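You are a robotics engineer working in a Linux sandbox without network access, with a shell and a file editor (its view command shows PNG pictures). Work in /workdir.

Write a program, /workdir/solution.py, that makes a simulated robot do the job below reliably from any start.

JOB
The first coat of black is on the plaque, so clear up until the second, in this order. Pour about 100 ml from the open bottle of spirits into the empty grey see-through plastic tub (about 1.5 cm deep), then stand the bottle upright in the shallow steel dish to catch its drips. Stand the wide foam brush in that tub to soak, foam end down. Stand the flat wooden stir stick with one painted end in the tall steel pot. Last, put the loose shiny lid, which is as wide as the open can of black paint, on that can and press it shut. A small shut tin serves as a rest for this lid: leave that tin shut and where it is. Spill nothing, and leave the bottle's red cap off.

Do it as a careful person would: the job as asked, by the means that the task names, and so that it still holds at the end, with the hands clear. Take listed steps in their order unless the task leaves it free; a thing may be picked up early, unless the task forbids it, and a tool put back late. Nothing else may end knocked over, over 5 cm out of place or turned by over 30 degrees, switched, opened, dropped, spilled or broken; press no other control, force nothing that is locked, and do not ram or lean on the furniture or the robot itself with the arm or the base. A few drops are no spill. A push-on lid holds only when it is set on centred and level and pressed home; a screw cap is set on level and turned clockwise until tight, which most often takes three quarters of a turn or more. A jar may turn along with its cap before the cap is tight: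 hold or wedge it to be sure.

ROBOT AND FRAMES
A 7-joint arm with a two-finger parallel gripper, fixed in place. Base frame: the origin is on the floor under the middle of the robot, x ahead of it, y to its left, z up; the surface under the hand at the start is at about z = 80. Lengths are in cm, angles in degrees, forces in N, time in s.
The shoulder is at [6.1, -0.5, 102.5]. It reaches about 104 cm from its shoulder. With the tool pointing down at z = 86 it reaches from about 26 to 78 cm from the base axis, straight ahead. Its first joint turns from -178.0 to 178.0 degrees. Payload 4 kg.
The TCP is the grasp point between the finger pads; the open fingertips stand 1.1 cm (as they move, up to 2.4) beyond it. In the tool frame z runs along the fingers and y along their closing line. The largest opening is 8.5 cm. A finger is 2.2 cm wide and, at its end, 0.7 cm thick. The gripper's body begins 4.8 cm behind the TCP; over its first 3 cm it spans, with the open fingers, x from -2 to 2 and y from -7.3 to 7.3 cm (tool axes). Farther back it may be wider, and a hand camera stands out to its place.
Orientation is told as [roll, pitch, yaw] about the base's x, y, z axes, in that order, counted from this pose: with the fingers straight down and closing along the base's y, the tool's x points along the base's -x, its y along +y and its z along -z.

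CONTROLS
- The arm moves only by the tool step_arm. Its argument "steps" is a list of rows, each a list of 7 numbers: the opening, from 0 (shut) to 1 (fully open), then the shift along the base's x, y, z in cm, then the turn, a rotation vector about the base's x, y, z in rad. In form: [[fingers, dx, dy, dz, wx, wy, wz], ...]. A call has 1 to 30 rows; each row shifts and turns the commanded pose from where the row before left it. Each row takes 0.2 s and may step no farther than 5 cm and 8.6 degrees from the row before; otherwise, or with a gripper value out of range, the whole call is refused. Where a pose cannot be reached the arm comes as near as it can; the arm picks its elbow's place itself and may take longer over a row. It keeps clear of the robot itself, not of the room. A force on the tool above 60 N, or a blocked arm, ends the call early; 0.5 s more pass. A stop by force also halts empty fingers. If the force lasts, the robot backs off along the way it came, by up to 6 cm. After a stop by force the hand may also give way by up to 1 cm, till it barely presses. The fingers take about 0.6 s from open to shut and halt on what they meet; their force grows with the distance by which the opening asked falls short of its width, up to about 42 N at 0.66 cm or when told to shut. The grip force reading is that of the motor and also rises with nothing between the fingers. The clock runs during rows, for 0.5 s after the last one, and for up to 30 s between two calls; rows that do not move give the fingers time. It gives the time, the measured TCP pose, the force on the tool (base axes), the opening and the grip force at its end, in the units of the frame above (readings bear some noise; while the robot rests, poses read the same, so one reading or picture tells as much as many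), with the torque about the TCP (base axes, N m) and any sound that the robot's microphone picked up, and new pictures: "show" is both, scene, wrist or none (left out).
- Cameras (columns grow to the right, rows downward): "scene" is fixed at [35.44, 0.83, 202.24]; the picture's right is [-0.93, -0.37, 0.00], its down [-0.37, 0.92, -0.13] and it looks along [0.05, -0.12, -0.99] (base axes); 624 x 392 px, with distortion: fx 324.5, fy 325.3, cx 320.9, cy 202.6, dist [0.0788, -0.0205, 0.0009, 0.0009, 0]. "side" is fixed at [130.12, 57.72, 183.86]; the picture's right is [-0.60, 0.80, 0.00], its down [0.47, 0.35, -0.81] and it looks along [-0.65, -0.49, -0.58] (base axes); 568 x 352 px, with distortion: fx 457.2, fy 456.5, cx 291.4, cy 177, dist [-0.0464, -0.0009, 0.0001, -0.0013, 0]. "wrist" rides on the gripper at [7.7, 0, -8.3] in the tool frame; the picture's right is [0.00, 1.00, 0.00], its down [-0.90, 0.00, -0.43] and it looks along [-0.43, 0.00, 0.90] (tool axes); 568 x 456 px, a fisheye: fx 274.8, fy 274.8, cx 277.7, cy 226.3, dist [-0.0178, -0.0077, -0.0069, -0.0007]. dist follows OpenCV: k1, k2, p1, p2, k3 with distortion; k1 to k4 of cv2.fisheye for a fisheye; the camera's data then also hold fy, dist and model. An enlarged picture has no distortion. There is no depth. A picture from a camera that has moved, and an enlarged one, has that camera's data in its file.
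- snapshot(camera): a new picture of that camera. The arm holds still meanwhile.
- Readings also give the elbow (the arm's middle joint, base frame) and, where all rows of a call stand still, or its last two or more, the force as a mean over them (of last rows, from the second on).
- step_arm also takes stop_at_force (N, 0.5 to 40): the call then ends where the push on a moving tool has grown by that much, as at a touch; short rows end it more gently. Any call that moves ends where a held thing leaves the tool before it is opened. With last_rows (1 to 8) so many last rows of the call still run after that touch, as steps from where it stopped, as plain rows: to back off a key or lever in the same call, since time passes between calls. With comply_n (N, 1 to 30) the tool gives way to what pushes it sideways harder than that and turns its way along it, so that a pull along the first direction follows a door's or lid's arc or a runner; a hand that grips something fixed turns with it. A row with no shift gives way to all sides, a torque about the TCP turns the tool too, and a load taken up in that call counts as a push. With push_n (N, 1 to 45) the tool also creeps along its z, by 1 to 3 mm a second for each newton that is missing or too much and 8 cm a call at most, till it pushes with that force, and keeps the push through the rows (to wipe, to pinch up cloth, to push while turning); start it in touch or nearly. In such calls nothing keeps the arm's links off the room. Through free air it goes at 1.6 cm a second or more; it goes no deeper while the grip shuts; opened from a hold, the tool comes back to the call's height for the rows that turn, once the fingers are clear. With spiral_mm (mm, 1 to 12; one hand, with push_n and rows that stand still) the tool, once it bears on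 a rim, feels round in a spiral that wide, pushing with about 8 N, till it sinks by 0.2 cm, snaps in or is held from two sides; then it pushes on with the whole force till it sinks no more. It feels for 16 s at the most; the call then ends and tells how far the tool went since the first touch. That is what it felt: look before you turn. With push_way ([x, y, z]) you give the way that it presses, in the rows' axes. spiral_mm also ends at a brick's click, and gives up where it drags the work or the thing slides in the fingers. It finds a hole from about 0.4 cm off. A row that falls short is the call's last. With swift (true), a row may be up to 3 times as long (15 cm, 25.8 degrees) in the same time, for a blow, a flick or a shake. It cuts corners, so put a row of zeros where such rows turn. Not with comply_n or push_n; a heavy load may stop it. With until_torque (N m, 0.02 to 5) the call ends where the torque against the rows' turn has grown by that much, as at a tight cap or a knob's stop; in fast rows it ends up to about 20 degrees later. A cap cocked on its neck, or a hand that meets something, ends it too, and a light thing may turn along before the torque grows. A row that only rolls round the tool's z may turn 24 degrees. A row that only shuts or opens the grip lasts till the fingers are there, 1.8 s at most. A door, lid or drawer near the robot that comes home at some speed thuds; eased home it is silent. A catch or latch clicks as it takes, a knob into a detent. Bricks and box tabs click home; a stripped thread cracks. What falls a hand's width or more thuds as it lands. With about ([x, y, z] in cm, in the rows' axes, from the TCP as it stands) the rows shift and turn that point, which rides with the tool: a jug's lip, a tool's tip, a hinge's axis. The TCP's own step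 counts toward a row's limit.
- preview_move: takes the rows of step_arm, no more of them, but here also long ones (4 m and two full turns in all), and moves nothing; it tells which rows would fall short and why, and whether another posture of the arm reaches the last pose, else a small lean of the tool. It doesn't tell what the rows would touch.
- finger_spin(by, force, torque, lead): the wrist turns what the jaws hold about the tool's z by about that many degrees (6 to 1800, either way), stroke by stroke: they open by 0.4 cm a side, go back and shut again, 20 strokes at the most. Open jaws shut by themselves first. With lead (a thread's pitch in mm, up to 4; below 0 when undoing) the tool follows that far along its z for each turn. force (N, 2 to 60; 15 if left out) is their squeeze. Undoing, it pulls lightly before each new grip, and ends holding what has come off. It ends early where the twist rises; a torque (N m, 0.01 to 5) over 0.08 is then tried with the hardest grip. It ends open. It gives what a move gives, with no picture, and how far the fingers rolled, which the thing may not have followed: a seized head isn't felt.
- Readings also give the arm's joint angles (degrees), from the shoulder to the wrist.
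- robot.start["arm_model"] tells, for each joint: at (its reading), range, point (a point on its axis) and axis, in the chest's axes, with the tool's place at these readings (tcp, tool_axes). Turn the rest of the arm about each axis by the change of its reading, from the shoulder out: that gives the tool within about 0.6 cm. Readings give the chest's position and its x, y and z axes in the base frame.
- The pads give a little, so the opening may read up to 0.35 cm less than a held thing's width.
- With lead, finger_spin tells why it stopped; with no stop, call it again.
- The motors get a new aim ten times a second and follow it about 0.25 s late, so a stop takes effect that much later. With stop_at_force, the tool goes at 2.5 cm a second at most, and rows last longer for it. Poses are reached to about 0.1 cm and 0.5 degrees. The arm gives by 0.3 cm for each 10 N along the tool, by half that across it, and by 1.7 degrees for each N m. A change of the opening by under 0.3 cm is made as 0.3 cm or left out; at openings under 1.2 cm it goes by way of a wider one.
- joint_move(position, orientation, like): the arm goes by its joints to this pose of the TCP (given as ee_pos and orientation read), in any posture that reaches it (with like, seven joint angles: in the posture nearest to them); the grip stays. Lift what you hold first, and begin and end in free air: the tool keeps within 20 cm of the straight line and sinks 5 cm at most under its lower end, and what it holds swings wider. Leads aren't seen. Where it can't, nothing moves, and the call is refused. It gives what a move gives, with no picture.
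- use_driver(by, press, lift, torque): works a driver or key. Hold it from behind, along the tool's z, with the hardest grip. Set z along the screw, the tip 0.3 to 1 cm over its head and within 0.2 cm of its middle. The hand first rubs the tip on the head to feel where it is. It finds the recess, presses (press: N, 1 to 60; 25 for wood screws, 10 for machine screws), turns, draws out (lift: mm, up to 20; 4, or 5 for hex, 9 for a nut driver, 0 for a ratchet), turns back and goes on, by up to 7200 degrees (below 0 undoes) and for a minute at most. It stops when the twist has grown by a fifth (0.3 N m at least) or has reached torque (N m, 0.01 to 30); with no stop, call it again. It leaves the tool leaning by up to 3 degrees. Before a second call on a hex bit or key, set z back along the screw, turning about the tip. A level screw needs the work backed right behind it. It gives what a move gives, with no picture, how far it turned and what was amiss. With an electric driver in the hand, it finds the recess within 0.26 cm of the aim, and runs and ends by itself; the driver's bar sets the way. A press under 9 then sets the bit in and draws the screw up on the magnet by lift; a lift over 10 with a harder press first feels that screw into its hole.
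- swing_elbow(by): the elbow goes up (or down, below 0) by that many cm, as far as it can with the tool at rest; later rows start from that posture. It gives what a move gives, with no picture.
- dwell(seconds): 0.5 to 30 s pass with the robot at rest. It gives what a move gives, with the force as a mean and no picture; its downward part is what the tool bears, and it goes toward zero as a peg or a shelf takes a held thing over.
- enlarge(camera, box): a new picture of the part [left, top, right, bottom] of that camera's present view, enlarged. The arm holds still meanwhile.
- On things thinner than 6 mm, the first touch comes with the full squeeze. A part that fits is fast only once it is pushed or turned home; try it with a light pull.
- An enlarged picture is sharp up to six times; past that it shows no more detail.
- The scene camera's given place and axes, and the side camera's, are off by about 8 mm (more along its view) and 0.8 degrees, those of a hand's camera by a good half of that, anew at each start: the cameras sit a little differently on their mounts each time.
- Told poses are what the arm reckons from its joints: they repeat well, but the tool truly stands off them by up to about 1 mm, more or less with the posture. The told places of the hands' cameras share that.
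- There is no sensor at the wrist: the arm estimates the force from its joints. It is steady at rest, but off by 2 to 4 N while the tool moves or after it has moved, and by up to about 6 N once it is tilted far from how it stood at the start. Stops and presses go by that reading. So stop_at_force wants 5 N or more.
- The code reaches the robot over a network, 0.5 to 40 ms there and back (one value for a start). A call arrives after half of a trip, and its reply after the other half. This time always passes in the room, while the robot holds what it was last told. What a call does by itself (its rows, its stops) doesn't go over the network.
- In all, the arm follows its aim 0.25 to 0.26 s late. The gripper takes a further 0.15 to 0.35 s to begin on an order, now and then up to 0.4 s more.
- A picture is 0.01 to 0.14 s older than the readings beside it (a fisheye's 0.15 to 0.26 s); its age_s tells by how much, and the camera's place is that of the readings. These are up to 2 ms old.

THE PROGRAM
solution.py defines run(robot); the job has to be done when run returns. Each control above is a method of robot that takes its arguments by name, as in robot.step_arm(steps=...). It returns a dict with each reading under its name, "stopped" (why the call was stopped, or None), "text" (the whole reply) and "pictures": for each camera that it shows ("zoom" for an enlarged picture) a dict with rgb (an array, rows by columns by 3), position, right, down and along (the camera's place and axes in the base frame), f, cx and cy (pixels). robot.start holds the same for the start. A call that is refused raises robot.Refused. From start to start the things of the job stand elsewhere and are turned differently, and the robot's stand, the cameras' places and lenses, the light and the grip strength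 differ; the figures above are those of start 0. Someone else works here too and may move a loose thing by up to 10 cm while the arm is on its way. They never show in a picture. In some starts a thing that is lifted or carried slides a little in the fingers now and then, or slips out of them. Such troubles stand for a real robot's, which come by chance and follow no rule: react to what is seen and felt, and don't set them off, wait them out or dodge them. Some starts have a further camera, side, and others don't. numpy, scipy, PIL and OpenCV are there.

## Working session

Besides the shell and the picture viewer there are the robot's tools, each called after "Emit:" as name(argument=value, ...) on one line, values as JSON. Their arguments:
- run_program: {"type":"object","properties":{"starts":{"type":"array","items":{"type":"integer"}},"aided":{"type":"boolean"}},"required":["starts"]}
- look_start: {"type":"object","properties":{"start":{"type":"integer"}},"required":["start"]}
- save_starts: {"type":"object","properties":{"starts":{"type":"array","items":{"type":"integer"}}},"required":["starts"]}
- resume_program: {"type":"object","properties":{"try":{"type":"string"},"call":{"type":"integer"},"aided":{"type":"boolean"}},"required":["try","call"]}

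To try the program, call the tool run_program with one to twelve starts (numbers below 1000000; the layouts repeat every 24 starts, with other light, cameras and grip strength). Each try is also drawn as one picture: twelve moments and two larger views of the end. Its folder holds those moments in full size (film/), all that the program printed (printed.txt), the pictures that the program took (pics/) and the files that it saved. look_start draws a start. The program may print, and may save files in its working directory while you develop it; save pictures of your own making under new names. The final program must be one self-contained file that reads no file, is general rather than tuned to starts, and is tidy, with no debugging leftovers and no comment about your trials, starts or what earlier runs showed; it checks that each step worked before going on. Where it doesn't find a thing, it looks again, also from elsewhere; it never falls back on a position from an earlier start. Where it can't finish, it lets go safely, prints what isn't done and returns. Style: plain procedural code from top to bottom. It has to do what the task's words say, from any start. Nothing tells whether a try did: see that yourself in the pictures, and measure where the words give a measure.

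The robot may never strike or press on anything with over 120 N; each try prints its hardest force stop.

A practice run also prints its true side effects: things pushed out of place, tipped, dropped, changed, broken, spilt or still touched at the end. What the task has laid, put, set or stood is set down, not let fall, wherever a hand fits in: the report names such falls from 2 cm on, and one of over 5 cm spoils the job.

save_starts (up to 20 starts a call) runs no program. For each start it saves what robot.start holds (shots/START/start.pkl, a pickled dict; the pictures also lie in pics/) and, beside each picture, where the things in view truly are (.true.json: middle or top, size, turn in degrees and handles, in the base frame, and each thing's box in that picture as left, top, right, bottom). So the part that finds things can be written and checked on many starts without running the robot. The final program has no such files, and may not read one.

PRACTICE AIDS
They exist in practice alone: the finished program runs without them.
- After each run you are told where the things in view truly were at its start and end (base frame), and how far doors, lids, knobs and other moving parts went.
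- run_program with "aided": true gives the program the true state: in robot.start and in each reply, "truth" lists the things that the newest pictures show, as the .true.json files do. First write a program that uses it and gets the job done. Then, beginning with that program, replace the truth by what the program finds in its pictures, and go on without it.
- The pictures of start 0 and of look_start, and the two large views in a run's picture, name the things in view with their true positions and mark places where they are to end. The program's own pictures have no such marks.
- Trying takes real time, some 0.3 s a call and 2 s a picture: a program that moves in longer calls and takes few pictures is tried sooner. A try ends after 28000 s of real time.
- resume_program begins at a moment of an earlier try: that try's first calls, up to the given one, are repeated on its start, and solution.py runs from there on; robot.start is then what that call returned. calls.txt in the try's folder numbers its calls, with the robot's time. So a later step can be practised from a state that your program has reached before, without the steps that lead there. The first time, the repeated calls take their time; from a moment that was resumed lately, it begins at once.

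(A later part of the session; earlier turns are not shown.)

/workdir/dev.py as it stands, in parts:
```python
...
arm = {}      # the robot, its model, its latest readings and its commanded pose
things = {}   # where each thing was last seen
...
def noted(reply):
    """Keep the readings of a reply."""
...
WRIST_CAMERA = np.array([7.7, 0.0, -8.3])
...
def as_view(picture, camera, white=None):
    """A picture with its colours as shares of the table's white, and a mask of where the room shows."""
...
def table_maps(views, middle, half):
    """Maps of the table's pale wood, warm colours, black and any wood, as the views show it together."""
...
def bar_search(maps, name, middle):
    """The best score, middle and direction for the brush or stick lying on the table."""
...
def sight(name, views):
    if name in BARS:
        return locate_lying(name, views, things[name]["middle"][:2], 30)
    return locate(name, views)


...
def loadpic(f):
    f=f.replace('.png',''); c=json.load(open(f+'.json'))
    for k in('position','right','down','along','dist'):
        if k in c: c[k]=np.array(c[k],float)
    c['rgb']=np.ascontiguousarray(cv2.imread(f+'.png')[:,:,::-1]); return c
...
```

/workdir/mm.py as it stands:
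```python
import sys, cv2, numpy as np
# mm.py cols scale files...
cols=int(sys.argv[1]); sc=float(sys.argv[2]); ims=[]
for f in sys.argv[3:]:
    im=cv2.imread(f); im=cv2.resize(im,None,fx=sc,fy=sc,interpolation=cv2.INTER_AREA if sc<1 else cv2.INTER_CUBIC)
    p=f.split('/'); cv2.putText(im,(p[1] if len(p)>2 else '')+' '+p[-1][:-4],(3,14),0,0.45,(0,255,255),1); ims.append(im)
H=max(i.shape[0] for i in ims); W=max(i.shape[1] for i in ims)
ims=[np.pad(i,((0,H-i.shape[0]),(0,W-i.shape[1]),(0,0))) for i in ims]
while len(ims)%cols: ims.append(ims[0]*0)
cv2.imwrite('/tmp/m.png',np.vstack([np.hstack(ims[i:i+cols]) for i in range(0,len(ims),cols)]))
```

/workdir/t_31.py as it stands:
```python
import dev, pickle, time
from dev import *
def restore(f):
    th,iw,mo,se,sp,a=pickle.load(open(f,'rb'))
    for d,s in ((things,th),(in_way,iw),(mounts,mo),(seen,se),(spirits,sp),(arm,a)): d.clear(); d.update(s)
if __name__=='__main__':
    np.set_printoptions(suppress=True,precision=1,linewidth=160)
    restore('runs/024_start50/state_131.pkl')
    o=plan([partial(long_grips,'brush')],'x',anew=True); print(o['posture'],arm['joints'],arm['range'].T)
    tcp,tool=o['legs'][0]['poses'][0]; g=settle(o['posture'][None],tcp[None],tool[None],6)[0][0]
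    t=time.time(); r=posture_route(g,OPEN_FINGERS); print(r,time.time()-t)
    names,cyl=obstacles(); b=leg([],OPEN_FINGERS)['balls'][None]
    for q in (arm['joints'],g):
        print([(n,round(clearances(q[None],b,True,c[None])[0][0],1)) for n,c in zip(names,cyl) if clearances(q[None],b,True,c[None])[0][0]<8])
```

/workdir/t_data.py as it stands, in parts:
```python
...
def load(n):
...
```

```bash
cd /workdir; sed -n '165,216p' runs/032_start136/spy.txt | cut -c1-150; echo; grep -n "grip ('stick" runs/032_start129/spy.txt; awk '/stand_long \(.stick/{f=1} f{print; n++} n>24{exit}' runs/032_start129/spy.txt | cut -c1-150; ls runs/032_start136/pics | grep png | sed -n '44,60p' | tr '\n' ' '; ls runs/032_start129/*.pkl
```

```text
182 joint_move t=307.4 p=[50.19, -22.49, 97.71] o=[-0.2, 15.3, 44.9] F=[0.9, -0.4, 1.0] gap=4.25 g=0.0 q=[-19, 33, 0, 76, 14, 78, -120]  
183 dwell t=308.5 p=[50.18, -22.47, 97.7] o=[-0.2, 15.2, 44.9] F=[0.36, -0.14, -0.07] gap=4.25 g=0.0 q=[-19, 33, 0, 76, 14, 78, -120]  
186 step_arm t=311.5 p=[50.49, -22.1, 93.68] o=[-0.1, 15.3, 44.9] F=[0.2, 0.3, -1.0] gap=4.25 g=0.0 q=[-18, 35, 1, 80, 14, 72, -122]  
187 dwell t=312.5 p=[50.48, -22.1, 93.63] o=[-0.2, 15.2, 44.9] F=[-0.01, 0.57, -0.91] gap=4.25 g=0.1 q=[-18, 35, 1, 80, 14, 72, -122]  
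190 step_arm t=314.6 p=[50.55, -22.08, 84.79] o=[-0.1, 15.3, 45.0] F=[1.4, 0.1, -0.7] gap=4.25 g=0.0 q=[-18, 42, 0, 86, 16, 60, -126]  
191 step_arm t=316.6 p=[50.58, -22.06, 83.64] o=[-0.1, 15.3, 44.9] F=[0.9, 0.2, 0.0] gap=4.25 g=0.0 q=[-18, 43, 1, 87, 16, 59, -126]  
# grip ('stick',)
192 step_arm t=318.5 p=[50.58, -22.05, 83.64] o=[-0.1, 15.3, 44.9] F=[0.92, 0.09, -0.01] gap=2.23 g=0.1 q=[-18, 43, 1, 87, 16, 59, -126]  
193 step_arm t=320.2 p=[50.58, -22.06, 83.64] o=[-0.1, 15.3, 44.9] F=[0.94, 0.08, 0.02] gap=4.64 g=0.1 q=[-18, 43, 1, 87, 16, 59, -126]  
194 step_arm t=322.1 p=[50.58, -22.07, 93.69] o=[-0.2, 15.2, 44.9] F=[-0.5, 0.8, -1.2] gap=4.64 g=0.0 q=[-19, 35, -1, 80, 15, 73, -122]  
# recover 
195 dwell t=323.1 p=[50.57, -22.08, 93.62] o=[-0.1, 15.3, 44.9] F=[-0.48, 0.74, -1.0] gap=4.64 g=0.1 q=[-19, 35, -1, 80, 15, 73, -123]  
# plan 
196 step_arm t=325.2 p=[50.59, -22.09, 107.71] o=[-0.2, 15.2, 45.0] F=[-0.1, 1.7, -2.0] gap=4.64 g=0.0 q=[-18, 31, 1, 61, 13, 95, -116]  
# stand_long ('stick',)
# approach ('stick',)
# find ('stick',)
197 dwell t=326.3 p=[50.59, -22.09, 107.68] o=[-0.1, 15.3, 44.9] F=[-0.11, 1.58, -1.43] gap=4.64 g=0.0 q=[-18, 31, 1, 61, 13, 95, -116]  
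# plan 
200 step_arm t=340.6 p=[50.54, -22.11, 107.65] o=[-0.1, 14.9, 45.0] F=[0.23, 0.84, -1.84] gap=4.25 g=0.0 q=[-18, 30, 1, 62, 13, 94, -116]  
201 joint_move t=341.9 p=[47.86, -21.35, 117.21] o=[-9.7, 9.9, 42.8] F=[1.3, 0.7, 0.3] gap=4.25 g=0.2 q=[-18, 18, 2, 63, 13, 95, -116]  
202 joint_move t=343.5 p=[50.49, -22.32, 97.6] o=[0.2, 15.1, 45.1] F=[0.5, 0.8, -0.6] gap=4.25 g=0.0 q=[-18, 33, 1, 75, 13, 78, -119]  
203 dwell t=344.5 p=[50.49, -22.31, 97.65] o=[0.1, 15.0, 45.1] F=[0.53, 0.91, -0.42] gap=4.25 g=0.1 q=[-18, 33, 1, 75, 13, 78, -119]  
206 step_arm t=347.5 p=[50.54, -22.23, 93.63] o=[0.2, 15.1, 45.1] F=[0.5, 0.7, -0.9] gap=4.25 g=0.0 q=[-17, 36, 2, 79, 13, 72, -121]  
207 dwell t=348.5 p=[50.53, -22.23, 93.68] o=[0.1, 15.0, 45.1] F=[0.52, 0.51, -1.02] gap=4.25 g=0.1 q=[-17, 35, 2, 79, 13, 72, -121]  
210 step_arm t=350.6 p=[50.59, -22.11, 84.86] o=[0.1, 15.1, 45.1] F=[1.5, 0.2, -1.3] gap=4.25 g=0.1 q=[-17, 42, 2, 86, 14, 60, -124]  
211 step_arm t=352.6 p=[50.59, -22.1, 83.63] o=[0.1, 15.0, 45.1] F=[0.3, 0.5, -0.3] gap=4.25 g=0.1 q=[-17, 43, 2, 86, 14, 58, -124]  
# grip ('stick',)
212 step_arm t=354.5 p=[50.59, -22.1, 83.63] o=[0.1, 15.0, 45.1] F=[0.41, 0.46, -0.35] gap=2.23 g=0.1 q=[-17, 43, 2, 86, 14, 58, -124]  
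213 step_arm t=356.4 p=[50.59, -22.1, 83.63] o=[0.1, 15.0, 45.1] F=[0.38, 0.47, -0.36] gap=4.64 g=0.0 q=[-17, 43, 2, 86, 14, 58, -124]  
214 step_arm t=358.3 p=[50.59, -22.15, 93.65] o=[0.1, 15.0, 45.1] F=[0.7, -0.5, -1.8] gap=4.64 g=0.2 q=[-18, 35, 1, 79, 13, 72, -121]  
# recover 
215 dwell t=359.3 p=[50.59, -22.14, 93.6] o=[0.2, 15.0, 45.1] F=[0.24, -0.27, -1.66] gap=4.64 g=0.1 q=[-18, 36, 1, 79, 13, 72, -121]  
# plan 
216 step_arm t=361.4 p=[50.55, -22.1, 107.73] o=[0.1, 15.0, 45.1] F=[0.9, -0.1, -2.4] gap=4.64 g=0.2 q=[-17, 31, 3, 61, 12, 95, -115]  
# stand_long ('stick',)
# approach ('stick',)
# find ('stick',)
217 dwell t=362.4 p=[50.54, -22.12, 107.66] o=[0.2, 15.0, 45.1] F=[0.84, -0.33, -2.33] gap=4.64 g=0.1 q=[-17, 31, 3, 61, 12, 95, -115]  
# plan 
220 step_arm t=373.1 p=[50.53, -22.12, 107.67] o=[0.1, 15.0, 45.1] F=[0.87, -0.35, -2.33] gap=4.25 g=0.1 q=[-17, 31, 3, 61, 12, 95, -115]  
221 joint_move t=374.4 p=[47.81, -21.37, 117.13] o=[-9.7, 9.9, 43.0] F=[1.6, 0.4, -0.1] gap=4.25 g=0.0 q=[-18, 18, 1, 63, 13, 95, -116]  
222 joint_move t=376.0 p=[50.54, -22.26, 97.67] o=[0.3, 15.2, 45.5] F=[0.9, 0.1, -1.1] gap=4.25 g=0.1 q=[-18, 33, 1, 75, 13, 79, -119]  
223 dwell t=377.0 p=[50.53, -22.26, 97.68] o=[0.2, 15.1, 45.5] F=[0.93, 0.14, -1.11] gap=4.25 g=0.1 q=[-18, 33, 1, 75, 13, 78, -119]  
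226 step_arm t=379.6 p=[50.5, -22.23, 93.64] o=[0.2, 15.1, 45.4] F=[0.6, 0.5, -0.9] gap=4.25 g=0.0 q=[-18, 35, 2, 80, 13, 72, -121]  
227 dwell t=380.6 p=[50.5, -22.22, 93.68] o=[0.2, 15.1, 45.5] F=[0.55, 0.29, -1.24] gap=4.25 g=0.1 q=[-18, 35, 1, 80, 13, 72, -121]  
230 step_arm t=382.8 p=[50.5, -22.17, 84.82] o=[0.3, 15.2, 45.5] F=[0.0, 0.5, -0.1] gap=4.25 g=0.0 q=[-16, 42, 3, 86, 13, 60, -123]  
231 step_arm t=384.7 p=[50.56, -22.16, 83.64] o=[0.3, 15.1, 45.5] F=[0.1, 1.5, 0.2] gap=4.25 g=0.1 q=[-17, 43, 2, 86, 14, 59, -124]  
# grip ('stick',)
232 step_arm t=386.6 p=[50.57, -22.16, 83.64] o=[0.2, 15.1, 45.0] F=[0.54, 1.66, -1.06] gap=2.23 g=0.0 q=[-17, 43, 2, 86, 14, 59, -125]  
233 step_arm t=388.3 p=[50.57, -22.16, 83.64] o=[0.2, 15.1, 45.0] F=[0.61, 1.69, -1.22] gap=4.64 g=0.1 q=[-17, 43, 2, 86, 14, 59, -125]  
234 step_arm t=390.2 p=[50.58, -22.19, 93.75] o=[0.0, 15.0, 45.0] F=[-1.1, 1.6, -1.0] gap=4.64 g=0.0 q=[-17, 35, 2, 80, 13, 72, -121]  

154:# grip ('stick',)
175:# grip ('stick',)
# stand_long ('stick',)
# approach ('stick',)
# find ('stick',)
163 dwell t=253.9 p=[49.4, -32.55, 113.29] o=[0.6, -61.0, -105.8] F=[0.32, -2.87, 0.9] gap=4.97 g=0.0 q=[4, 31, 19, 80, 52, 81, 73]  
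# plan 
166 step_arm t=267.7 p=[49.4, -32.55, 113.29] o=[0.6, -61.0, -105.8] F=[0.31, -2.87, 0.95] gap=4.16 g=0.2 q=[4, 31, 19, 80, 52, 81, 73]  
167 joint_move t=271.2 p=[46.22, -22.15, 96.48] o=[0.0, 0.1, -127.2] F=[0.3, 0.2, 1.1] gap=4.16 g=0.1 q=[-29, 24, 0, 91, 0, 65, 82]  
168 dwell t=272.2 p=[46.21, -22.15, 96.45] o=[-0.1, 0.1, -127.2] F=[0.29, 0.25, 1.15] gap=4.16 g=0.0 q=[-29, 25, 0, 90, 0, 65, 82]  
171 step_arm t=274.6 p=[46.33, -22.18, 92.43] o=[-0.1, 0.1, -127.6] F=[-0.5, -0.2, 2.6] gap=4.16 g=0.1 q=[-29, 27, 0, 94, 0, 58, 82]  
172 dwell t=275.7 p=[46.34, -22.2, 92.48] o=[0.0, 0.1, -127.6] F=[-0.49, -0.2, 2.52] gap=4.16 g=0.1 q=[-29, 27, 0, 94, 0, 58, 82]  
175 step_arm t=277.9 p=[46.42, -22.25, 83.58] o=[0.0, 0.1, -127.6] F=[-0.3, 0.4, 1.6] gap=4.16 g=0.1 q=[-29, 35, 0, 100, 0, 44, 82]  
176 step_arm t=280.3 p=[46.41, -22.21, 82.28] o=[0.0, 0.1, -127.6] F=[1.2, -0.1, 2.9] gap=4.16 g=0.0 q=[-29, 36, 0, 101, 0, 42, 81] stopped in row 9: 
177 step_arm t=281.2 p=[46.42, -22.22, 82.37] o=[0.0, 0.1, -127.6] F=[1.5, 0.1, 1.0] gap=4.16 g=0.0 q=[-29, 36, 0, 101, 0, 43, 81]  
# grip ('stick',)
178 step_arm t=283.4 p=[46.43, -22.22, 82.44] o=[0.1, 0.1, -127.6] F=[1.34, 0.83, 2.94] gap=2.16 g=0.1 q=[-29, 36, 0, 101, 0, 43, 81]  
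179 step_arm t=285.1 p=[46.4, -22.2, 82.41] o=[0.1, 0.1, -127.6] F=[1.73, 0.82, 2.52] gap=4.64 g=0.2 q=[-29, 36, 0, 101, 0, 43, 81]  
180 step_arm t=287.0 p=[46.43, -22.24, 92.49] o=[0.0, -0.3, -128.2] F=[1.2, 0.6, 0.6] gap=4.64 g=0.1 q=[-29, 27, 0, 94, 0, 59, 80]  
# recover 
181 dwell t=288.0 p=[46.42, -22.24, 92.44] o=[-0.1, -0.3, -128.1] F=[1.16, 0.72, 0.8] gap=4.64 g=0.0 q=[-29, 28, 0, 94, 0, 59, 80]  
# plan 
182 step_arm t=290.2 p=[46.4, -22.18, 106.43] o=[0.0, -0.3, -128.2] F=[2.3, -0.6, 2.9] gap=4.64 g=0.1 q=[-29, 21, 0, 77, 0, 82, 80]  
# stand_long ('stick',)
# approach ('stick',)
# find ('stick',)
183 dwell t=291.2 p=[46.41, -22.2, 106.54] o=[-0.1, -0.3, -128.2] F=[1.7, -1.27, 2.37] gap=4.64 g=0.1 q=[-29, 21, 0, 77, 0, 82, 80]  
174_wrist.png 175_scene.png 177_wrist.png 178_scene.png 187_wrist.png 188_scene.png 191_wrist.png 192_scene.png 203_wrist.png 204_scene.png 210_wrist.png 211_scene.png 214_wrist.png 215_scene.png 224_wrist.png 225_scene.png 231_wrist.png runs/032_start129/holds.pkl
runs/032_start129/state_113.pkl
runs/032_start129/state_127.pkl
runs/032_start129/state_162.pkl
runs/032_start129/state_18.pkl
runs/032_start129/state_182.pkl
runs/032_start129/state_221.pkl
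runs/032_start129/state_263.pkl
```

```bash
cd /workdir; sed -n '160,182p' runs/032_start129/spy.txt | cut -c1-150; ls runs/032_start129/pics | grep png | tr '\n' ' ' | cut -c500-1300; cat runs/032_start129/calls.txt | sed -n '170,196p' | cut -c1-80
```

```text
# plan 
182 step_arm t=290.2 p=[46.4, -22.18, 106.43] o=[0.0, -0.3, -128.2] F=[2.3, -0.6, 2.9] gap=4.64 g=0.1 q=[-29, 21, 0, 77, 0, 82, 80]  
# stand_long ('stick',)
# approach ('stick',)
# find ('stick',)
183 dwell t=291.2 p=[46.41, -22.2, 106.54] o=[-0.1, -0.3, -128.2] F=[1.7, -1.27, 2.37] gap=4.64 g=0.1 q=[-29, 21, 0, 77, 0, 82, 80]  
# plan 
186 step_arm t=305.6 p=[46.41, -22.2, 106.54] o=[-0.1, -0.3, -128.2] F=[1.65, -1.41, 2.2] gap=4.24 g=0.1 q=[-29, 21, 0, 77, 0, 82, 80]  
187 joint_move t=307.5 p=[39.95, -22.13, 96.47] o=[-0.3, 0.0, -123.7] F=[0.8, 0.4, -0.4] gap=4.24 g=0.0 q=[-34, 18, -1, 100, 0, 62, 89]  
188 dwell t=308.5 p=[39.98, -22.14, 96.48] o=[-0.3, 0.0, -123.6] F=[0.85, 0.42, -0.4] gap=4.24 g=0.0 q=[-34, 18, -1, 100, 0, 62, 89]  
191 step_arm t=310.9 p=[39.95, -22.16, 92.45] o=[-0.3, 0.0, -123.1] F=[1.5, -0.8, 2.6] gap=4.24 g=0.2 q=[-34, 21, -1, 104, 0, 55, 90]  
192 dwell t=311.9 p=[39.95, -22.15, 92.48] o=[-0.3, 0.0, -123.1] F=[1.46, -0.8, 2.5] gap=4.24 g=0.0 q=[-34, 21, -1, 104, 0, 55, 90]  
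195 step_arm t=314.4 p=[40.01, -22.16, 83.64] o=[-0.3, 0.0, -123.1] F=[1.8, 1.8, 1.4] gap=4.24 g=0.1 q=[-34, 30, -1, 111, 1, 39, 89]  
196 step_arm t=316.7 p=[40.05, -22.16, 82.28] o=[-0.3, 0.0, -123.1] F=[1.3, 0.3, 2.7] gap=4.24 g=0.1 q=[-34, 32, -1, 112, 1, 37, 89] stopped in row 9:
197 step_arm t=317.6 p=[40.05, -22.15, 82.39] o=[-0.3, 0.0, -123.1] F=[1.4, 1.5, 1.0] gap=4.24 g=0.1 q=[-34, 31, -1, 112, 1, 37, 89]  
# grip ('stick',)
198 step_arm t=319.5 p=[40.02, -22.13, 82.42] o=[0.0, 0.0, -123.1] F=[1.52, 1.4, 0.81] gap=2.73 g=17.8 q=[-34, 31, -1, 112, 1, 37, 89]  
199 step_arm t=321.6 p=[39.95, -22.17, 96.58] o=[0.2, 0.0, -123.1] F=[-1.0, 0.5, 3.0] gap=2.73 g=17.6 q=[-35, 18, -2, 101, 1, 61, 89]  
# bring ('pot',)
# plan 
201 step_arm t=328.8 p=[-4.2, -36.92, 116.69] o=[-0.8, -79.3, -163.7] F=[-0.9, -6.0, 4.3] gap=2.73 g=17.3 q=[-34, 16, 27, 117, 68, 89, 49]  
202 dwell t=329.8 p=[-4.21, -36.92, 116.66] o=[-0.8, -79.2, -163.8] F=[-1.53, -4.95, 4.2] gap=2.73 g=17.0 q=[-35, 16, 27, 117, 68, 89, 49]  
206 step_arm t=331.3 p=[-4.0, -36.58, 116.37] o=[3.8, -80.0, -168.4] F=[0.0, -3.4, 3.4] gap=2.73 g=17.2 q=[-34, 16, 27, 118, 68, 89, 47]  
ng 151_scene.png 161_wrist.png 162_scene.png 165_wrist.png 166_scene.png 172_wrist.png 176_wrist.png 177_scene.png 178_zoom.png 186_wrist.png 187_scene.png 189_wrist.png 190_scene.png 195_wrist.png 196_scene.png 199_wrist.png 200_scene.png 211_wrist.png 212_scene.png 217_wrist.png 218_scene.png 221_wrist.png 222_scene.png 228_wrist.png 232_wrist.png 233_scene.png 234_zoom.png 242_wrist.png 243_scene.png 244_wrist.png 249_wrist.png 250_scene.png 252_wrist.png 253_scene.png 254_wrist.png 258_wrist.png 259_scene.png 269_wrist.png 270_scene.png 273_wrist.png 274_scene.png 283_wrist.png 284_scene.png 285_zoom.png 301_wrist.png 302_scene.png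 
170 272.2 s snapshot
171 274.6 s step_arm
172 275.7 s dwell
173 275.7 s snapshot
174 275.7 s snapshot
175 277.9 s step_arm
176 280.3 s step_arm
177 281.2 s step_arm
178 283.4 s step_arm
179 285.1 s step_arm
180 287.0 s step_arm
181 288.0 s dwell
182 290.2 s step_arm
183 291.2 s dwell
184 291.2 s snapshot
185 291.3 s snapshot
186 305.6 s step_arm
187 307.5 s joint_move
188 308.5 s dwell
189 308.5 s snapshot
190 308.6 s snapshot
191 310.9 s step_arm
192 311.9 s dwell
193 311.9 s snapshot
194 312.0 s snapshot
195 314.4 s step_arm
196 316.7 s step_arm
```

```bash
cd /workdir; p=runs/032_start129/pics; python mm.py 3 0.9 $p/189_wrist.png $p/195_wrist.png $p/199_wrist.png $p/211_wrist.png $p/217_wrist.png $p/221_wrist.png
```

```text
(no output)
```

View /tmp/m.png

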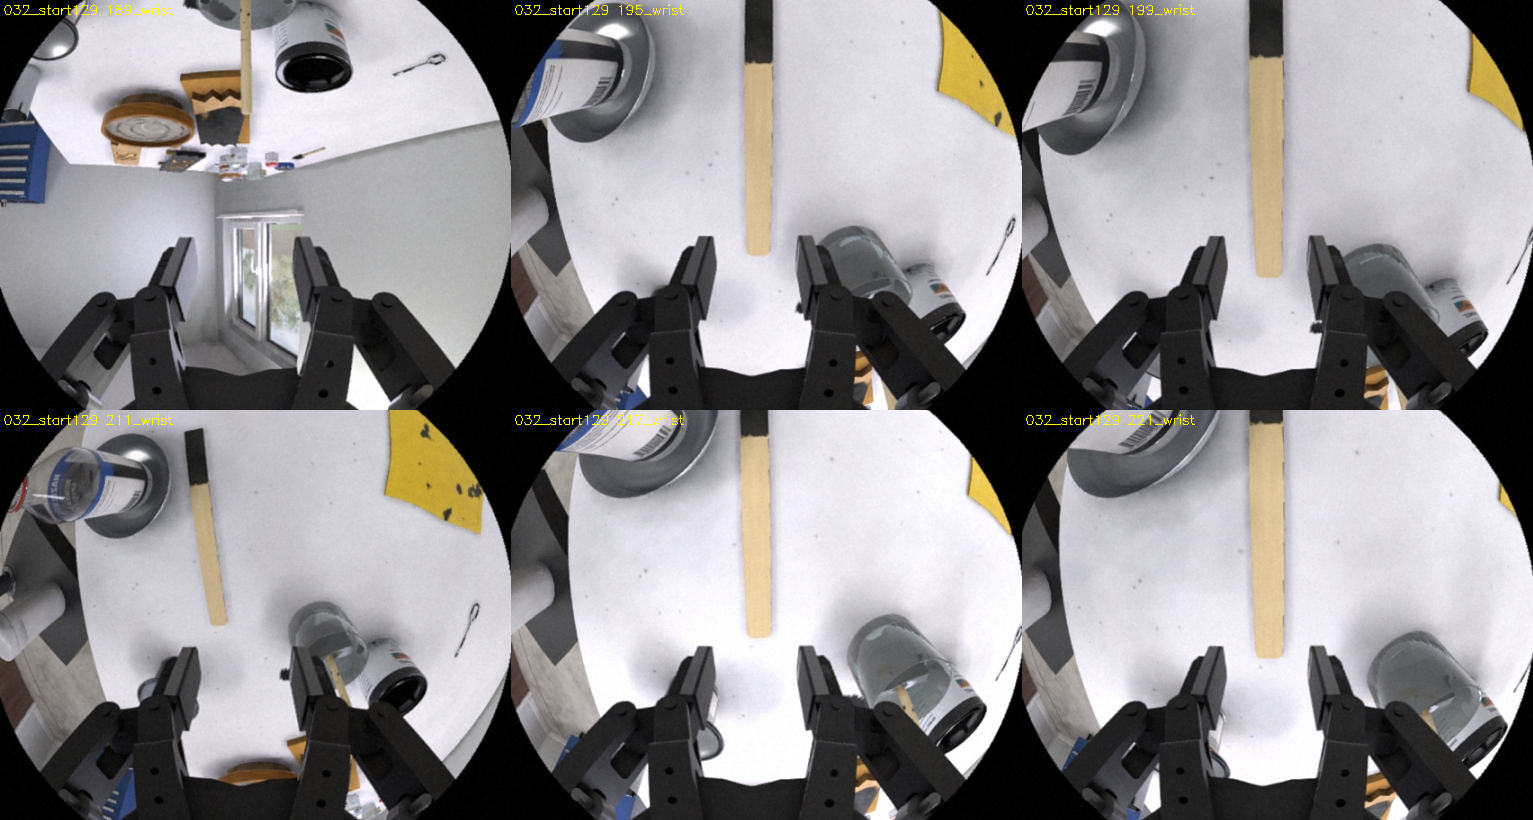

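```bash
cd /workdir; cat > t_60.py <<'E'
import dev, pickle, sys, re, glob
from dev import *
from t_31 import restore
np.set_printoptions(suppress=True,precision=2,linewidth=160)
def spy(d):
    out={}
    for l in open(d+'/spy.txt'):
        m=re.match(r'(\d+) (\w+) t=\S+ p=(\[.*?\]) o=(\[.*?\]) F=\[.*?\] gap=(\S+) g=(\S+) q=(\[.*?\])',l)
        if m: out[int(m[1])]={'ee_pos':eval(m[3]),'orientation':eval(m[4]),'finger_gap':float(m[5]),'gripper_force':float(m[6]),'joint angles':eval(m[7])}
    return out
def views_at(d,pics,call):
    noted(spy(d)[call]); return [as_view(loadpic(f'{d}/pics/{p}'),p.split('_')[1]) for p in pics]
if __name__=='__main__':
    d='runs/032_start136'; restore(d+'/state_153.pkl'); arm['held']=None
    print(things['stick'])
    for pics,call in ((['177_wrist','178_scene'],154),(['187_wrist','188_scene'],163),(['191_wrist','192_scene'],167),(['203_wrist','204_scene'],177),(['210_wrist','211_scene'],183),(['214_wrist','215_scene'],187)):
        V=views_at(d,pics,call); near=things['stick']['middle'][:2]
        print(pics,bar_search(table_maps(V,near,30),'stick',near)); print('  ',sight('stick',V),things['stick'])
E
python t_60.py; p=runs/032_start136/pics; python mm.py 3 0.9 $p/177_wrist.png $p/187_wrist.png $p/191_wrist.png $p/203_wrist.png $p/210_wrist.png $p/214_wrist.png
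```

```text
{'middle': array([ 52.3 , -19.92,  80.13]), 'along': array([-0.7 , -0.71, -0.01])}
['177_wrist', '178_scene'] (0.9671735763549805, array([ 52.29, -19.93,  80.3 ]), array([-0.71, -0.71,  0.  ]))
   True {'middle': array([ 52.24, -19.89,  80.13]), 'along': array([-0.71, -0.71, -0.01])}Traceback (most recent call last):
  File "/workdir/t_60.py", line 17, in <module>
    V=views_at(d,pics,call); near=things['stick']['middle'][:2]
  File "/workdir/t_60.py", line 12, in views_at
    noted(spy(d)[call]); return [as_view(loadpic(f'{d}/pics/{p}'),p.split('_')[1]) for p in pics]
          ~~~~~~^^^^^^
KeyError: 163
```

View /tmp/m.png

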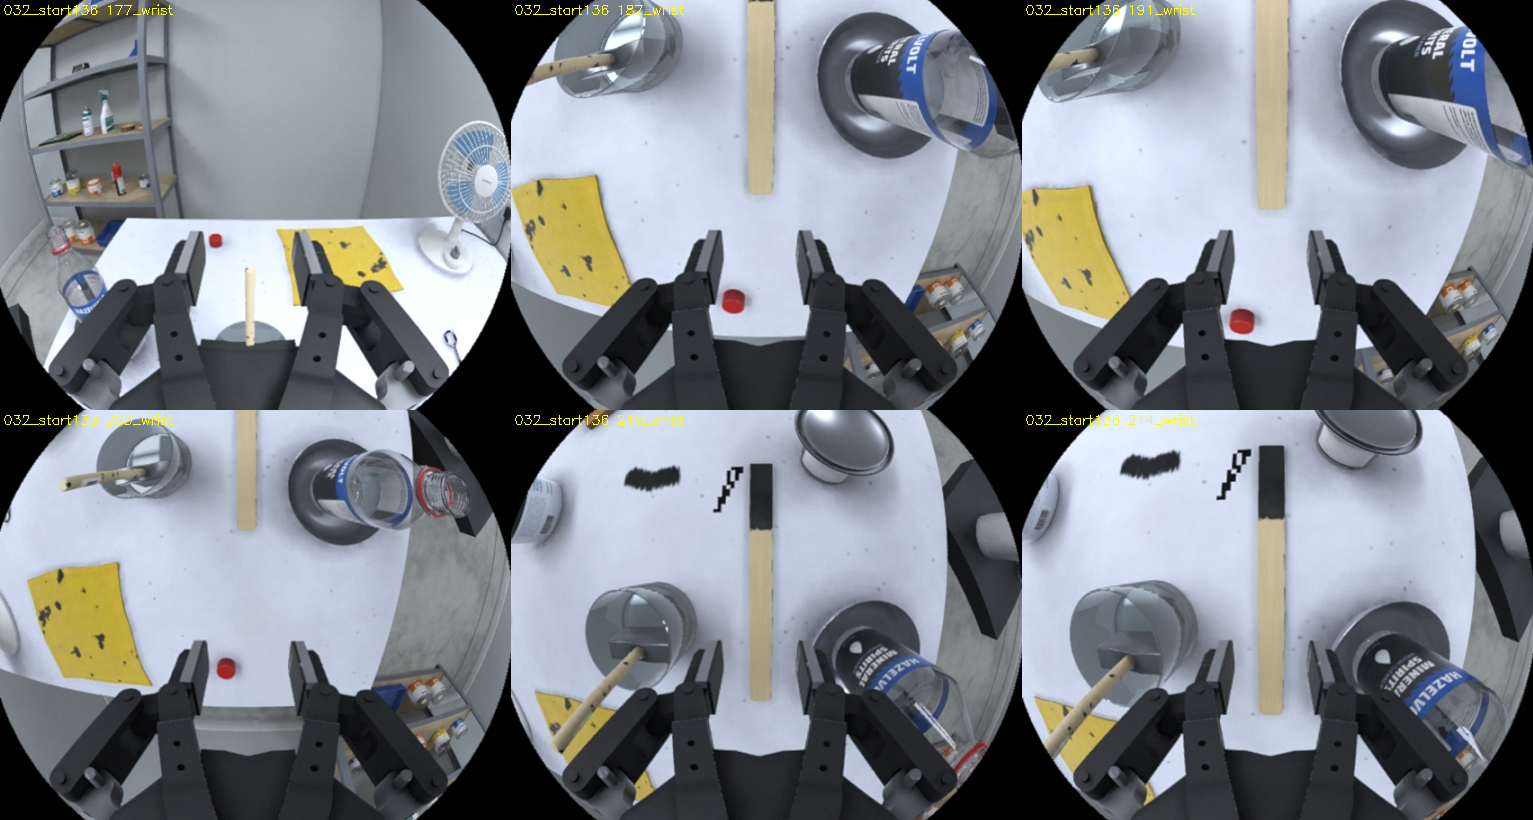

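```bash
cd /workdir; cat > t_60.py <<'E'
import dev, pickle, sys, re, glob
from dev import *
from t_31 import restore
np.set_printoptions(suppress=True,precision=2,linewidth=160)
def spy(d):
    out={}
    for l in open(d+'/spy.txt'):
        m=re.match(r'(\d+) (\w+) t=\S+ p=(\[.*?\]) o=(\[.*?\]) F=\[.*?\] gap=(\S+) g=(\S+) q=(\[.*?\])',l)
        if m: out[int(m[1])]={'ee_pos':eval(m[3]),'orientation':eval(m[4]),'finger_gap':float(m[5]),'gripper_force':float(m[6]),'joint angles':eval(m[7])}
    return out
def views_at(d,n,cams=('wrist','scene','side')):
    w=loadpic(f'{d}/pics/{n:03d}_wrist'); best=None
    for c,r in spy(d).items():
        noted(r); e=np.linalg.norm(arm['pose'][0]+arm['pose'][1]@WRIST_CAMERA-w['position'])+0.0005*abs(c-n)
        if best is None or e<best[0]: best=e,r
    noted(best[1]); V=[as_view(w,'wrist')]
    for k,c in enumerate(cams[1:]):
        f=f'{d}/pics/{n+k+1:03d}_{c}'
        if os.path.exists(f+'.png'): V.append(as_view(loadpic(f),c))
    return V
if __name__=='__main__':
    d='runs/032_start136'; restore(d+'/state_153.pkl'); arm['held']=None
    print(things['stick'])
    for n in (177,187,191,203,210,214,224):
        V=views_at(d,n); near=things['stick']['middle'][:2]
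        print(n,bar_search(table_maps(V,near,30),'stick',near)); print('  ',sight('stick',V),things['stick'])
E
python t_60.py; python - <<'E'
import pickle
for n in (176,196,216,236):
    print(n,pickle.load(open(f'/workdir/runs/032_start136/state_{n}.pkl','rb'))[0]['stick'])
E
python -c "
import json,glob
for f in sorted(glob.glob('/workdir/runs/032_start136/pics/21*'))[:8]: print(f)"
```

```text
{'middle': array([ 52.3 , -19.92,  80.13]), 'along': array([-0.7 , -0.71, -0.01])}
177 (0.9671735763549805, array([ 52.29, -19.93,  80.3 ]), array([-0.71, -0.71,  0.  ]))
   True {'middle': array([ 52.24, -19.89,  80.13]), 'along': array([-0.71, -0.71, -0.01])}
187 (0.874984622001648, array([ 52.23, -20.2 ,  80.3 ]), array([-0.71, -0.71,  0.  ]))
   True {'middle': array([ 52.3 , -19.72,  80.13]), 'along': array([-0.71, -0.71, -0.01])}
191 (0.9506270289421082, array([ 52.3 , -20.03,  80.3 ]), array([-0.71, -0.71,  0.  ]))
   True {'middle': array([ 52.47, -19.57,  80.13]), 'along': array([-0.71, -0.71, -0.01])}
203 (0.9492828249931335, array([ 47.66, -24.98,  80.3 ]), array([-0.71, -0.71,  0.  ]))
   True {'middle': array([ 47.63, -24.85,  82.27]), 'along': array([-0.71, -0.71, -0.  ])}
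210 (0.9923095703125, array([ 47.63, -24.86,  80.3 ]), array([-0.71, -0.71,  0.  ]))
   True {'middle': array([ 47.97, -24.56,  82.27]), 'along': array([-0.71, -0.71, -0.  ])}
214 (0.9903273582458496, array([ 47.67, -24.86,  80.3 ]), array([-0.71, -0.71,  0.  ]))
   True {'middle': array([ 48.12, -24.46,  82.27]), 'along': array([-0.71, -0.71, -0.  ])}
224 (0.9909772276878357, array([ 47.81, -24.76,  80.3 ]), array([-0.71, -0.71,  0.  ]))
   True {'middle': array([ 47.95, -24.65,  82.27]), 'along': array([-0.71, -0.71, -0.  ])}
176 {'middle': array([ 52.45836906, -19.72443749,  80.13256302]), 'along': array([-0.70797733, -0.70620614, -0.00640292])}
196 {'middle': array([ 48.06014371, -24.58374999,  82.26289317]), 'along': array([-0.70607289, -0.70812068, -0.00511673])}
216 {'middle': array([ 48.07231647, -24.63745576,  82.26270409]), 'along': array([-0.70565703, -0.70853578, -0.00501947])}
236 {'middle': array([ 48.06463606, -24.6598635 ,  82.26261951]), 'along': array([-0.70571963, -0.70847372, -0.00497954])}
/workdir/runs/032_start136/pics/210_wrist.json
/workdir/runs/032_start136/pics/210_wrist.png
/workdir/runs/032_start136/pics/211_scene.json
/workdir/runs/032_start136/pics/211_scene.png
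/workdir/runs/032_start136/pics/214_wrist.json
/workdir/runs/032_start136/pics/214_wrist.png
/workdir/runs/032_start136/pics/215_scene.json
/workdir/runs/032_start136/pics/215_scene.png
```

```bash
cd /workdir; python - <<'E'
import json,glob,collections
S=collections.defaultdict(set)
for f in glob.glob('shots/*/pics/*true.json'):
    for t in json.load(open(f))['things']:
        if 'stick' in t['name'] or 'brush' in t['name']: S[t['name']].add((tuple(t.get('size',())),round((t.get('centre') or t['top'])[2],1)))
for k,v in S.items(): print(k,sorted(v)[:8])
E
grep -h -A1 "grip ('stick" runs/03[012]*/spy.txt | grep -o "gap=[0-9.]* g=[0-9.]*" | sort | tr '\n' ' '; echo; grep -h -A1 "grip ('brush" runs/03[012]*/spy.txt | grep -o "gap=[0-9.]* g=[0-9.]*" | sort | tr '\n' ' '
```

```text
wide foam brush [((18.5, 6.0, 1.1), 80.8), ((18.5, 6.0, 1.1), 81.8)]
stir stick [((30.0, 2.7, 0.4), 80.2)]
brush pot [((8.0, 8.0, 10.5), 85.2)]
wide foam brush head [((), 81.1)]
gap=2.16 g=0.1 gap=2.23 g=0.0 gap=2.23 g=0.0 gap=2.23 g=0.0 gap=2.23 g=0.1 gap=2.23 g=0.1 gap=2.23 g=0.1 gap=2.23 g=0.1 gap=2.23 g=0.1 gap=2.66 g=26.9 gap=2.67 g=12.7 gap=2.67 g=17.9 gap=2.67 g=18.7 gap=2.67 g=18.9 gap=2.67 g=19.5 gap=2.68 g=12.0 gap=2.68 g=15.6 gap=2.68 g=15.9 gap=2.68 g=18.1 gap=2.68 g=18.2 gap=2.69 g=14.1 gap=2.69 g=14.6 gap=2.69 g=15.9 gap=2.69 g=16.7 gap=2.69 g=17.6 gap=2.69 g=20.4 gap=2.72 g=15.5 gap=2.73 g=13.0 gap=2.73 g=15.1 gap=2.73 g=15.2 gap=2.73 g=17.8 gap=2.74 g=12.3 gap=2.74 g=14.8 gap=2.74 g=24.1 
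gap=1.07 g=28.7 gap=1.07 g=40.4 gap=1.08 g=21.1 gap=1.08 g=24.5 gap=1.08 g=25.0 gap=1.08 g=26.4 gap=1.08 g=27.0 gap=1.08 g=29.7 gap=1.08 g=30.2 gap=1.08 g=31.5 gap=1.08 g=31.6 gap=1.08 g=32.7 gap=1.08 g=33.0 gap=1.08 g=33.1 gap=1.08 g=37.5 gap=1.08 g=37.9 gap=1.08 g=38.7 gap=1.08 g=40.0 gap=1.08 g=42.4 gap=1.08 g=42.6 gap=1.09 g=26.8 gap=1.09 g=29.2 gap=1.09 g=32.2 gap=1.09 g=42.8 
```

```bash
cd /workdir; grep -v "^  pour" runs/032_start135/out.txt | cut -c1-200 | tail -52 | head -36; ls runs/032_start135 runs/032_start135/film; grep -n "stopped" runs/032_start135/spy.txt | cut -c1-250
```

```text
lowered brush 0.53
plan rise 0.1 idx 2 0.0s
rests brush 0.8 [ 67.37 -17.07  92.22] [-0.09 -0.16 -0.98] [ 66.46 -18.82] 3
done stand the brush in the tub 297.5
plan take the stick 7.0 idx 5 10.7s
in hand stick 1 0.98 [-1.98 -0.03  2.02] [-1. -0. -0.] [-1.76  0.    1.88] [-1.   -0.   -0.02] [array([-1.79,  0.03,  2.1 ])]
plan stand the stick 5.1 idx 396 0.9s
Trying to stand the stick in the pot: a move ended early (stopped in row 4: the held thing left the tool; the commanded pose is now the measured one).
rests stick 0.5 [ 15.83 -67.63  89.17] [-0.66  0.73  0.19] [  5.31 -59.02] 3
plan look from nearby 2.6 idx 102 0.1s
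peeked [ 16.54 -65.58  90.  ]
rests stick 0.49 [ 15.81 -67.66  88.95] [-0.66  0.72  0.19] [  5.31 -59.02] 6
rests stick 0.41 [ 15.86 -67.66  88.88] [-0.66  0.73  0.18] [  5.31 -59.02] 13
Trying to stand the stick in the pot: no clear way to take the stick.
rests stick 0.42 [ 21.61 -73.69  87.73] [ 0.66 -0.73 -0.18] [  5.3  -59.02] 3
plan look from nearby 2.7 idx 12 0.1s
peeked [ 15.93 -67.7   90.  ]
rests stick 0.4 [ 16.03 -67.61  89.11] [-0.66  0.73  0.2 ] [  5.3  -59.02] 6
rests stick 0.37 [ 16.01 -67.58  89.17] [-0.66  0.73  0.19] [  5.3  -59.02] 13
Trying to stand the stick in the pot: no clear way to take the stick.
rests stick 0.41 [ 16.01 -67.57  89.23] [-0.66  0.73  0.19] [  5.31 -59.03] 3
plan look from nearby 2.7 idx 12 0.1s
peeked [ 15.98 -67.58  90.  ]
rests stick 0.39 [ 21.6  -73.77  87.46] [ 0.66 -0.73 -0.19] [  5.31 -59.03] 6
rests stick 0.36 [ 16.   -67.57  89.18] [-0.66  0.73  0.19] [  5.31 -59.03] 13
Trying to stand the stick in the pot: no clear way to take the stick.
rests stick 0.32 [ 24.52 -75.07  90.23] [ 0.67 -0.72 -0.17] [  5.32 -59.06] 3
plan look from nearby 2.7 idx 12 0.1s
peeked [ 15.99 -67.58  90.  ]
rests stick 0.4 [ 21.65 -73.79  87.55] [ 0.66 -0.73 -0.19] [  5.32 -59.06] 6
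rests stick 0.36 [ 21.66 -73.72  87.72] [ 0.66 -0.73 -0.18] [  5.32 -59.06] 13
plan take the stick 13.3 idx 26 8.2s
Trying to stand the stick in the pot: a move ended early (stopped in row 5: the held thing left the tool; the commanded pose is now the measured one).
rests stick 0.56 [ 22.08 -73.42  86.47] [ 0.5  -0.84 -0.19] [  5.07 -59.05] 3
plan look from nearby 2.6 idx 10 0.1s
peeked [ 21.33 -73.89  90.  ]
runs/032_start135:
calls.txt
film
film.png
holds.pkl
out.txt
pics
printed.txt
solution.py
spy.txt
state_146.pkl
state_162.pkl
state_19.pkl
state_203.pkl
state_230.pkl
state_270.pkl
state_310.pkl
state_351.pkl
state_402.pkl
state_441.pkl
state_482.pkl
state_51.pkl
state_523.pkl

runs/032_start135/film:
00_0s.png
01_106s.png
02_176s.png
03_300s.png
04_395s.png
05_442s.png
06_508s.png
07_570s.png
08_616s.png
09_666s.png
10_686s.png
11_735s.png
36:46 step_arm t=99.7 p=[82.69, -8.09, 93.18] o=[-0.3, 78.0, 143.4] F=[2.1, 0.2, -1.7] gap=6.96 g=22.0 q=[13, 57, 4, 88, -60, -54, 28] stopped in row 10: the force on the tool changed by as much as was asked; the commanded pose now lies on the row's 
37:47 step_arm t=100.8 p=[82.68, -8.02, 93.16] o=[0.3, 78.2, 143.9] F=[2.2, -0.4, -0.4] gap=6.96 g=21.6 q=[13, 57, 4, 88, -60, -54, 28] stopped in row 3: the force on the tool changed by as much as was asked; the commanded pose now lies on the row's 
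129:155 step_arm t=221.8 p=[60.82, 18.2, 89.02] o=[0.5, 78.0, 153.9] F=[1.2, -1.2, 0.2] gap=6.96 g=18.1 q=[40, 57, -13, 110, -74, -85, 16] stopped in row 14: the force on the tool changed by as much as was asked; the commanded pose now lies on the ro
149:182 step_arm t=267.2 p=[44.63, -40.51, 82.2] o=[-0.1, 0.0, 99.3] F=[-1.6, 0.5, 2.1] gap=4.07 g=0.4 q=[-45, 46, 2, 79, -2, 54, -32] stopped in row 9: the force on the tool changed by as much as was asked; the commanded pose now lies on the row's l
180:223 step_arm t=335.4 p=[47.13, -21.54, 82.18] o=[0.0, 0.1, -60.5] F=[-2.3, 1.6, 0.0] gap=4.22 g=0.3 q=[-28, 37, -1, 100, 1, 43, 147] stopped in row 9: the force on the tool changed by as much as was asked; the commanded pose now lies on the row's
188:229 step_arm t=349.8 p=[16.89, -65.82, 105.55] o=[0.1, 35.7, 150.0] F=[-2.0, 0.0, 1.5] gap=2.07 g=0.0 q=[-84, 39, 22, 62, -49, 74, 82] stopped in row 4: the held thing left the tool; the commanded pose is now the measured one {'stopped in row 4':
315:401 step_arm t=567.6 p=[13.69, -65.51, 98.25] o=[-0.1, 14.9, 132.3] F=[-1.1, 0.2, -2.3] gap=2.26 g=0.0 q=[-88, 43, 0, 56, -11, 70, 43] stopped in row 5: the held thing left the tool; the commanded pose is now the measured one {'stopped in row 5':
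```

View /workdir/runs/032_start135/film.png

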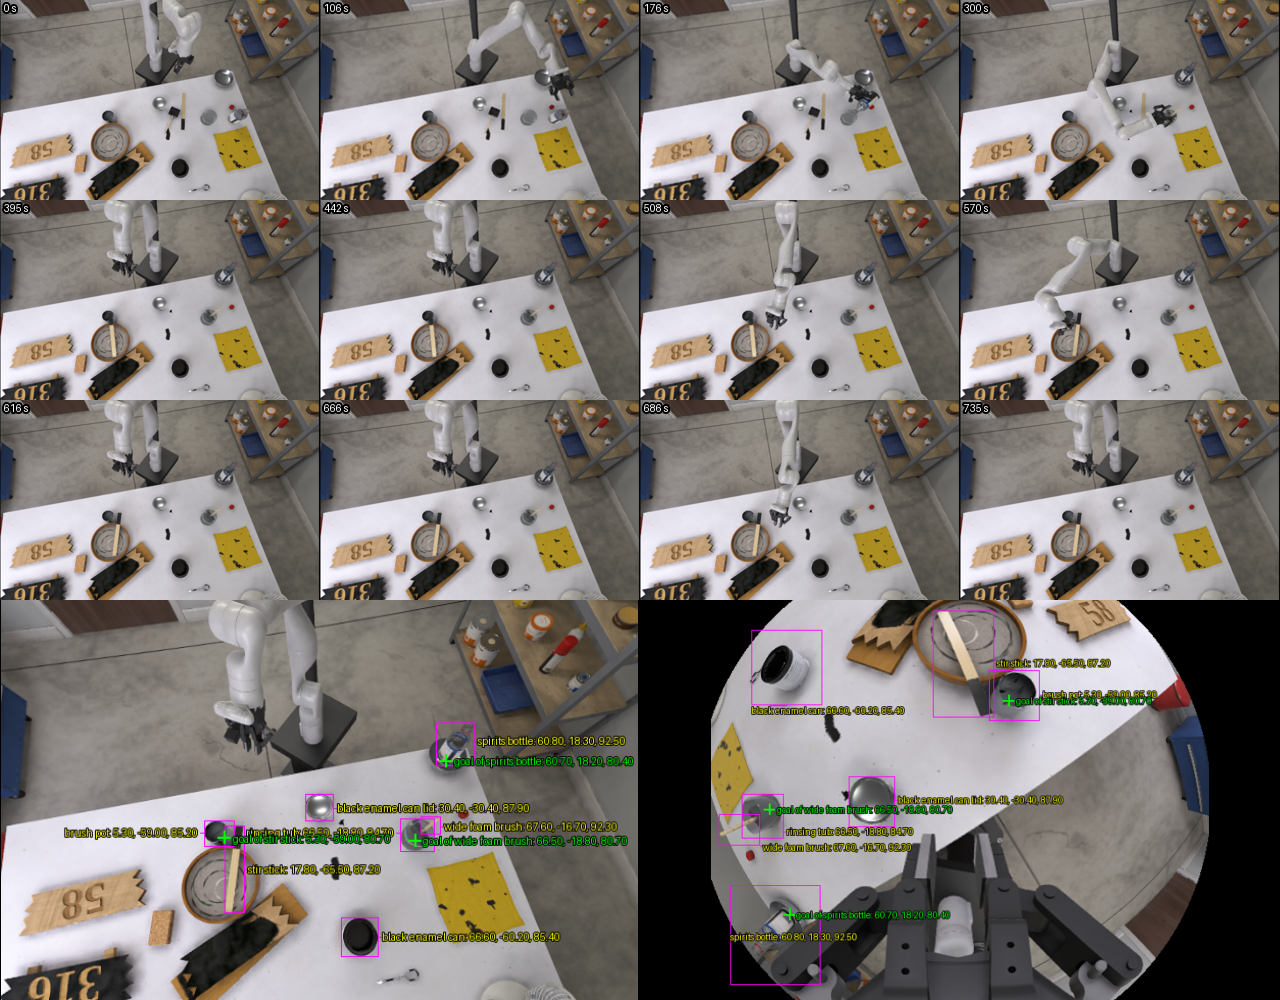

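```bash
cd /workdir; ls runs/032_start135/pics | grep png | awk -F_ '$1>250' | tr '\n' ' ' | sed 's/.png//g; s/_wrist/w/g; s/_scene/c/g; s/_side/s/g' | cut -c1-900; echo; sed -n '188,192p;305,316p' runs/032_start135/spy.txt | cut -c1-140; head -3 runs/032_start135/out.txt | cut -c1-900
```

```text
255w 261w 262c 263s 264w 267w 268c 269s 275w 278w 282w 285w 288w 290c 291s 293w 294c 295s 297w 298c 299s 302w 303c 304s 305w 309w 310c 311s 316w 319w 322w 325w 329w 331c 332s 334w 335c 336s 338w 339c 340s 343w 344c 345s 346w 350w 351c 352s 357w 360w 363w 366w 371w 373c 374s 376w 377c 378s 380w 381c 382s 385w 386c 387s 388w 392w 393c 394s 399w 402w 405w 408w 411w 413c 414s 416w 417c 418s 422w 423c 424s 427w 428c 429s 436w 437c 438s 439w 442w 443c 444s 449w 452w 455w 458w 461w 463c 464s 466w 467c 468s 470w 471c 472s 475w 476c 477s 478w 482w 483c 484s 489w 492w 495w 498w 502w 504c 505s 507w 508c 509s 511w 512c 513s 516w 517c 518s 519w 523w 524c 525s 530w 533w 536w 539w 543w 545c 546s 548w 549c 550s 552w 553c 554s 

229 step_arm t=349.8 p=[16.89, -65.82, 105.55] o=[0.1, 35.7, 150.0] F=[-2.0, 0.0, 1.5] gap=2.07 g=0.0 q=[-84, 39, 22, 62, -49, 74, 82] stopp
# recover 
230 dwell t=350.8 p=[16.89, -65.82, 105.52] o=[0.0, 35.7, 150.0] F=[-1.66, -0.17, 1.24] gap=2.26 g=0.1 q=[-84, 39, 22, 62, -49, 74, 82]  
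# stand_long ('stick',)
231 dwell t=351.8 p=[16.89, -65.82, 105.53] o=[0.0, 35.7, 150.0] F=[-1.63, -0.17, 1.14] gap=2.26 g=0.1 q=[-84, 39, 22, 62, -49, 74, 82]  
# plan 
387 step_arm t=550.3 p=[13.74, -35.73, 125.58] o=[-0.1, 18.1, 102.0] F=[-1.41, 0.65, 1.57] gap=4.25 g=0.0 q=[-73, -4, 4, 74, 0, 91, 0]  
388 joint_move t=553.2 p=[14.01, -65.4, 105.23] o=[-0.2, 14.7, 132.4] F=[-1.4, -1.3, 1.0] gap=4.25 g=0.0 q=[-88, 42, 0, 45, -10, 82, 41]  
389 dwell t=554.2 p=[13.97, -65.38, 105.29] o=[-0.2, 14.8, 132.4] F=[-0.64, -0.75, 1.3] gap=4.25 g=0.1 q=[-88, 42, 0, 45, -10, 82, 41]  
393 step_arm t=558.4 p=[13.65, -65.52, 101.25] o=[-0.2, 14.8, 132.4] F=[-2.2, 0.3, 1.2] gap=4.25 g=0.1 q=[-88, 42, 0, 52, -10, 75, 42]  
394 dwell t=559.4 p=[13.66, -65.52, 101.26] o=[-0.2, 14.8, 132.4] F=[-2.31, -0.08, 0.67] gap=4.25 g=0.1 q=[-88, 42, 0, 52, -10, 75, 42]  
398 step_arm t=562.2 p=[13.65, -65.53, 92.42] o=[-0.2, 14.8, 132.4] F=[-2.2, 1.1, 1.9] gap=4.25 g=0.1 q=[-88, 45, 0, 63, -11, 61, 45]  
399 step_arm t=564.1 p=[13.69, -65.55, 91.24] o=[-0.2, 14.8, 132.4] F=[-1.2, -1.5, 2.7] gap=4.25 g=0.1 q=[-88, 46, 0, 64, -11, 60, 45]  
# grip ('stick',)
400 step_arm t=566.2 p=[13.68, -65.55, 91.25] o=[-0.2, 14.8, 132.4] F=[-0.29, -1.3, 2.29] gap=2.74 g=24.1 q=[-88, 46, 0, 64, -11, 60, 45]  
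401 step_arm t=567.6 p=[13.69, -65.51, 98.25] o=[-0.1, 14.9, 132.3] F=[-1.1, 0.2, -2.3] gap=2.26 g=0.0 q=[-88, 43, 0, 56, -11, 70, 43] stopp
# recover 
cameras ['scene', 'wrist', 'side']
{'dish': array([60.71, 18.28]), 'bottle': array([82.57, -8.  ]), 'can': array([ 66.55, -60.06]), 'pot': array([  5.42, -58.91]), 'tub': array([ 66.45, -18.75]), 'lid': array([ 30.48, -30.41]), 'cap': array([77.2,  0.5]), 'tin': array([ 30.48, -30.41]), 'brush': {'middle': array([ 44.06, -36.66,  81.03]), 'along': array([-0.16,  0.99,  0.04])}, 'stick': {'middle': array([ 48.06, -23.08,  80.3 ]), 'along': array([ 0.49, -0.87,  0.  ])}} [-0.19 -0.17 -0.52 -0.    0.01  0.  ] 6
done find the things 25.3
```

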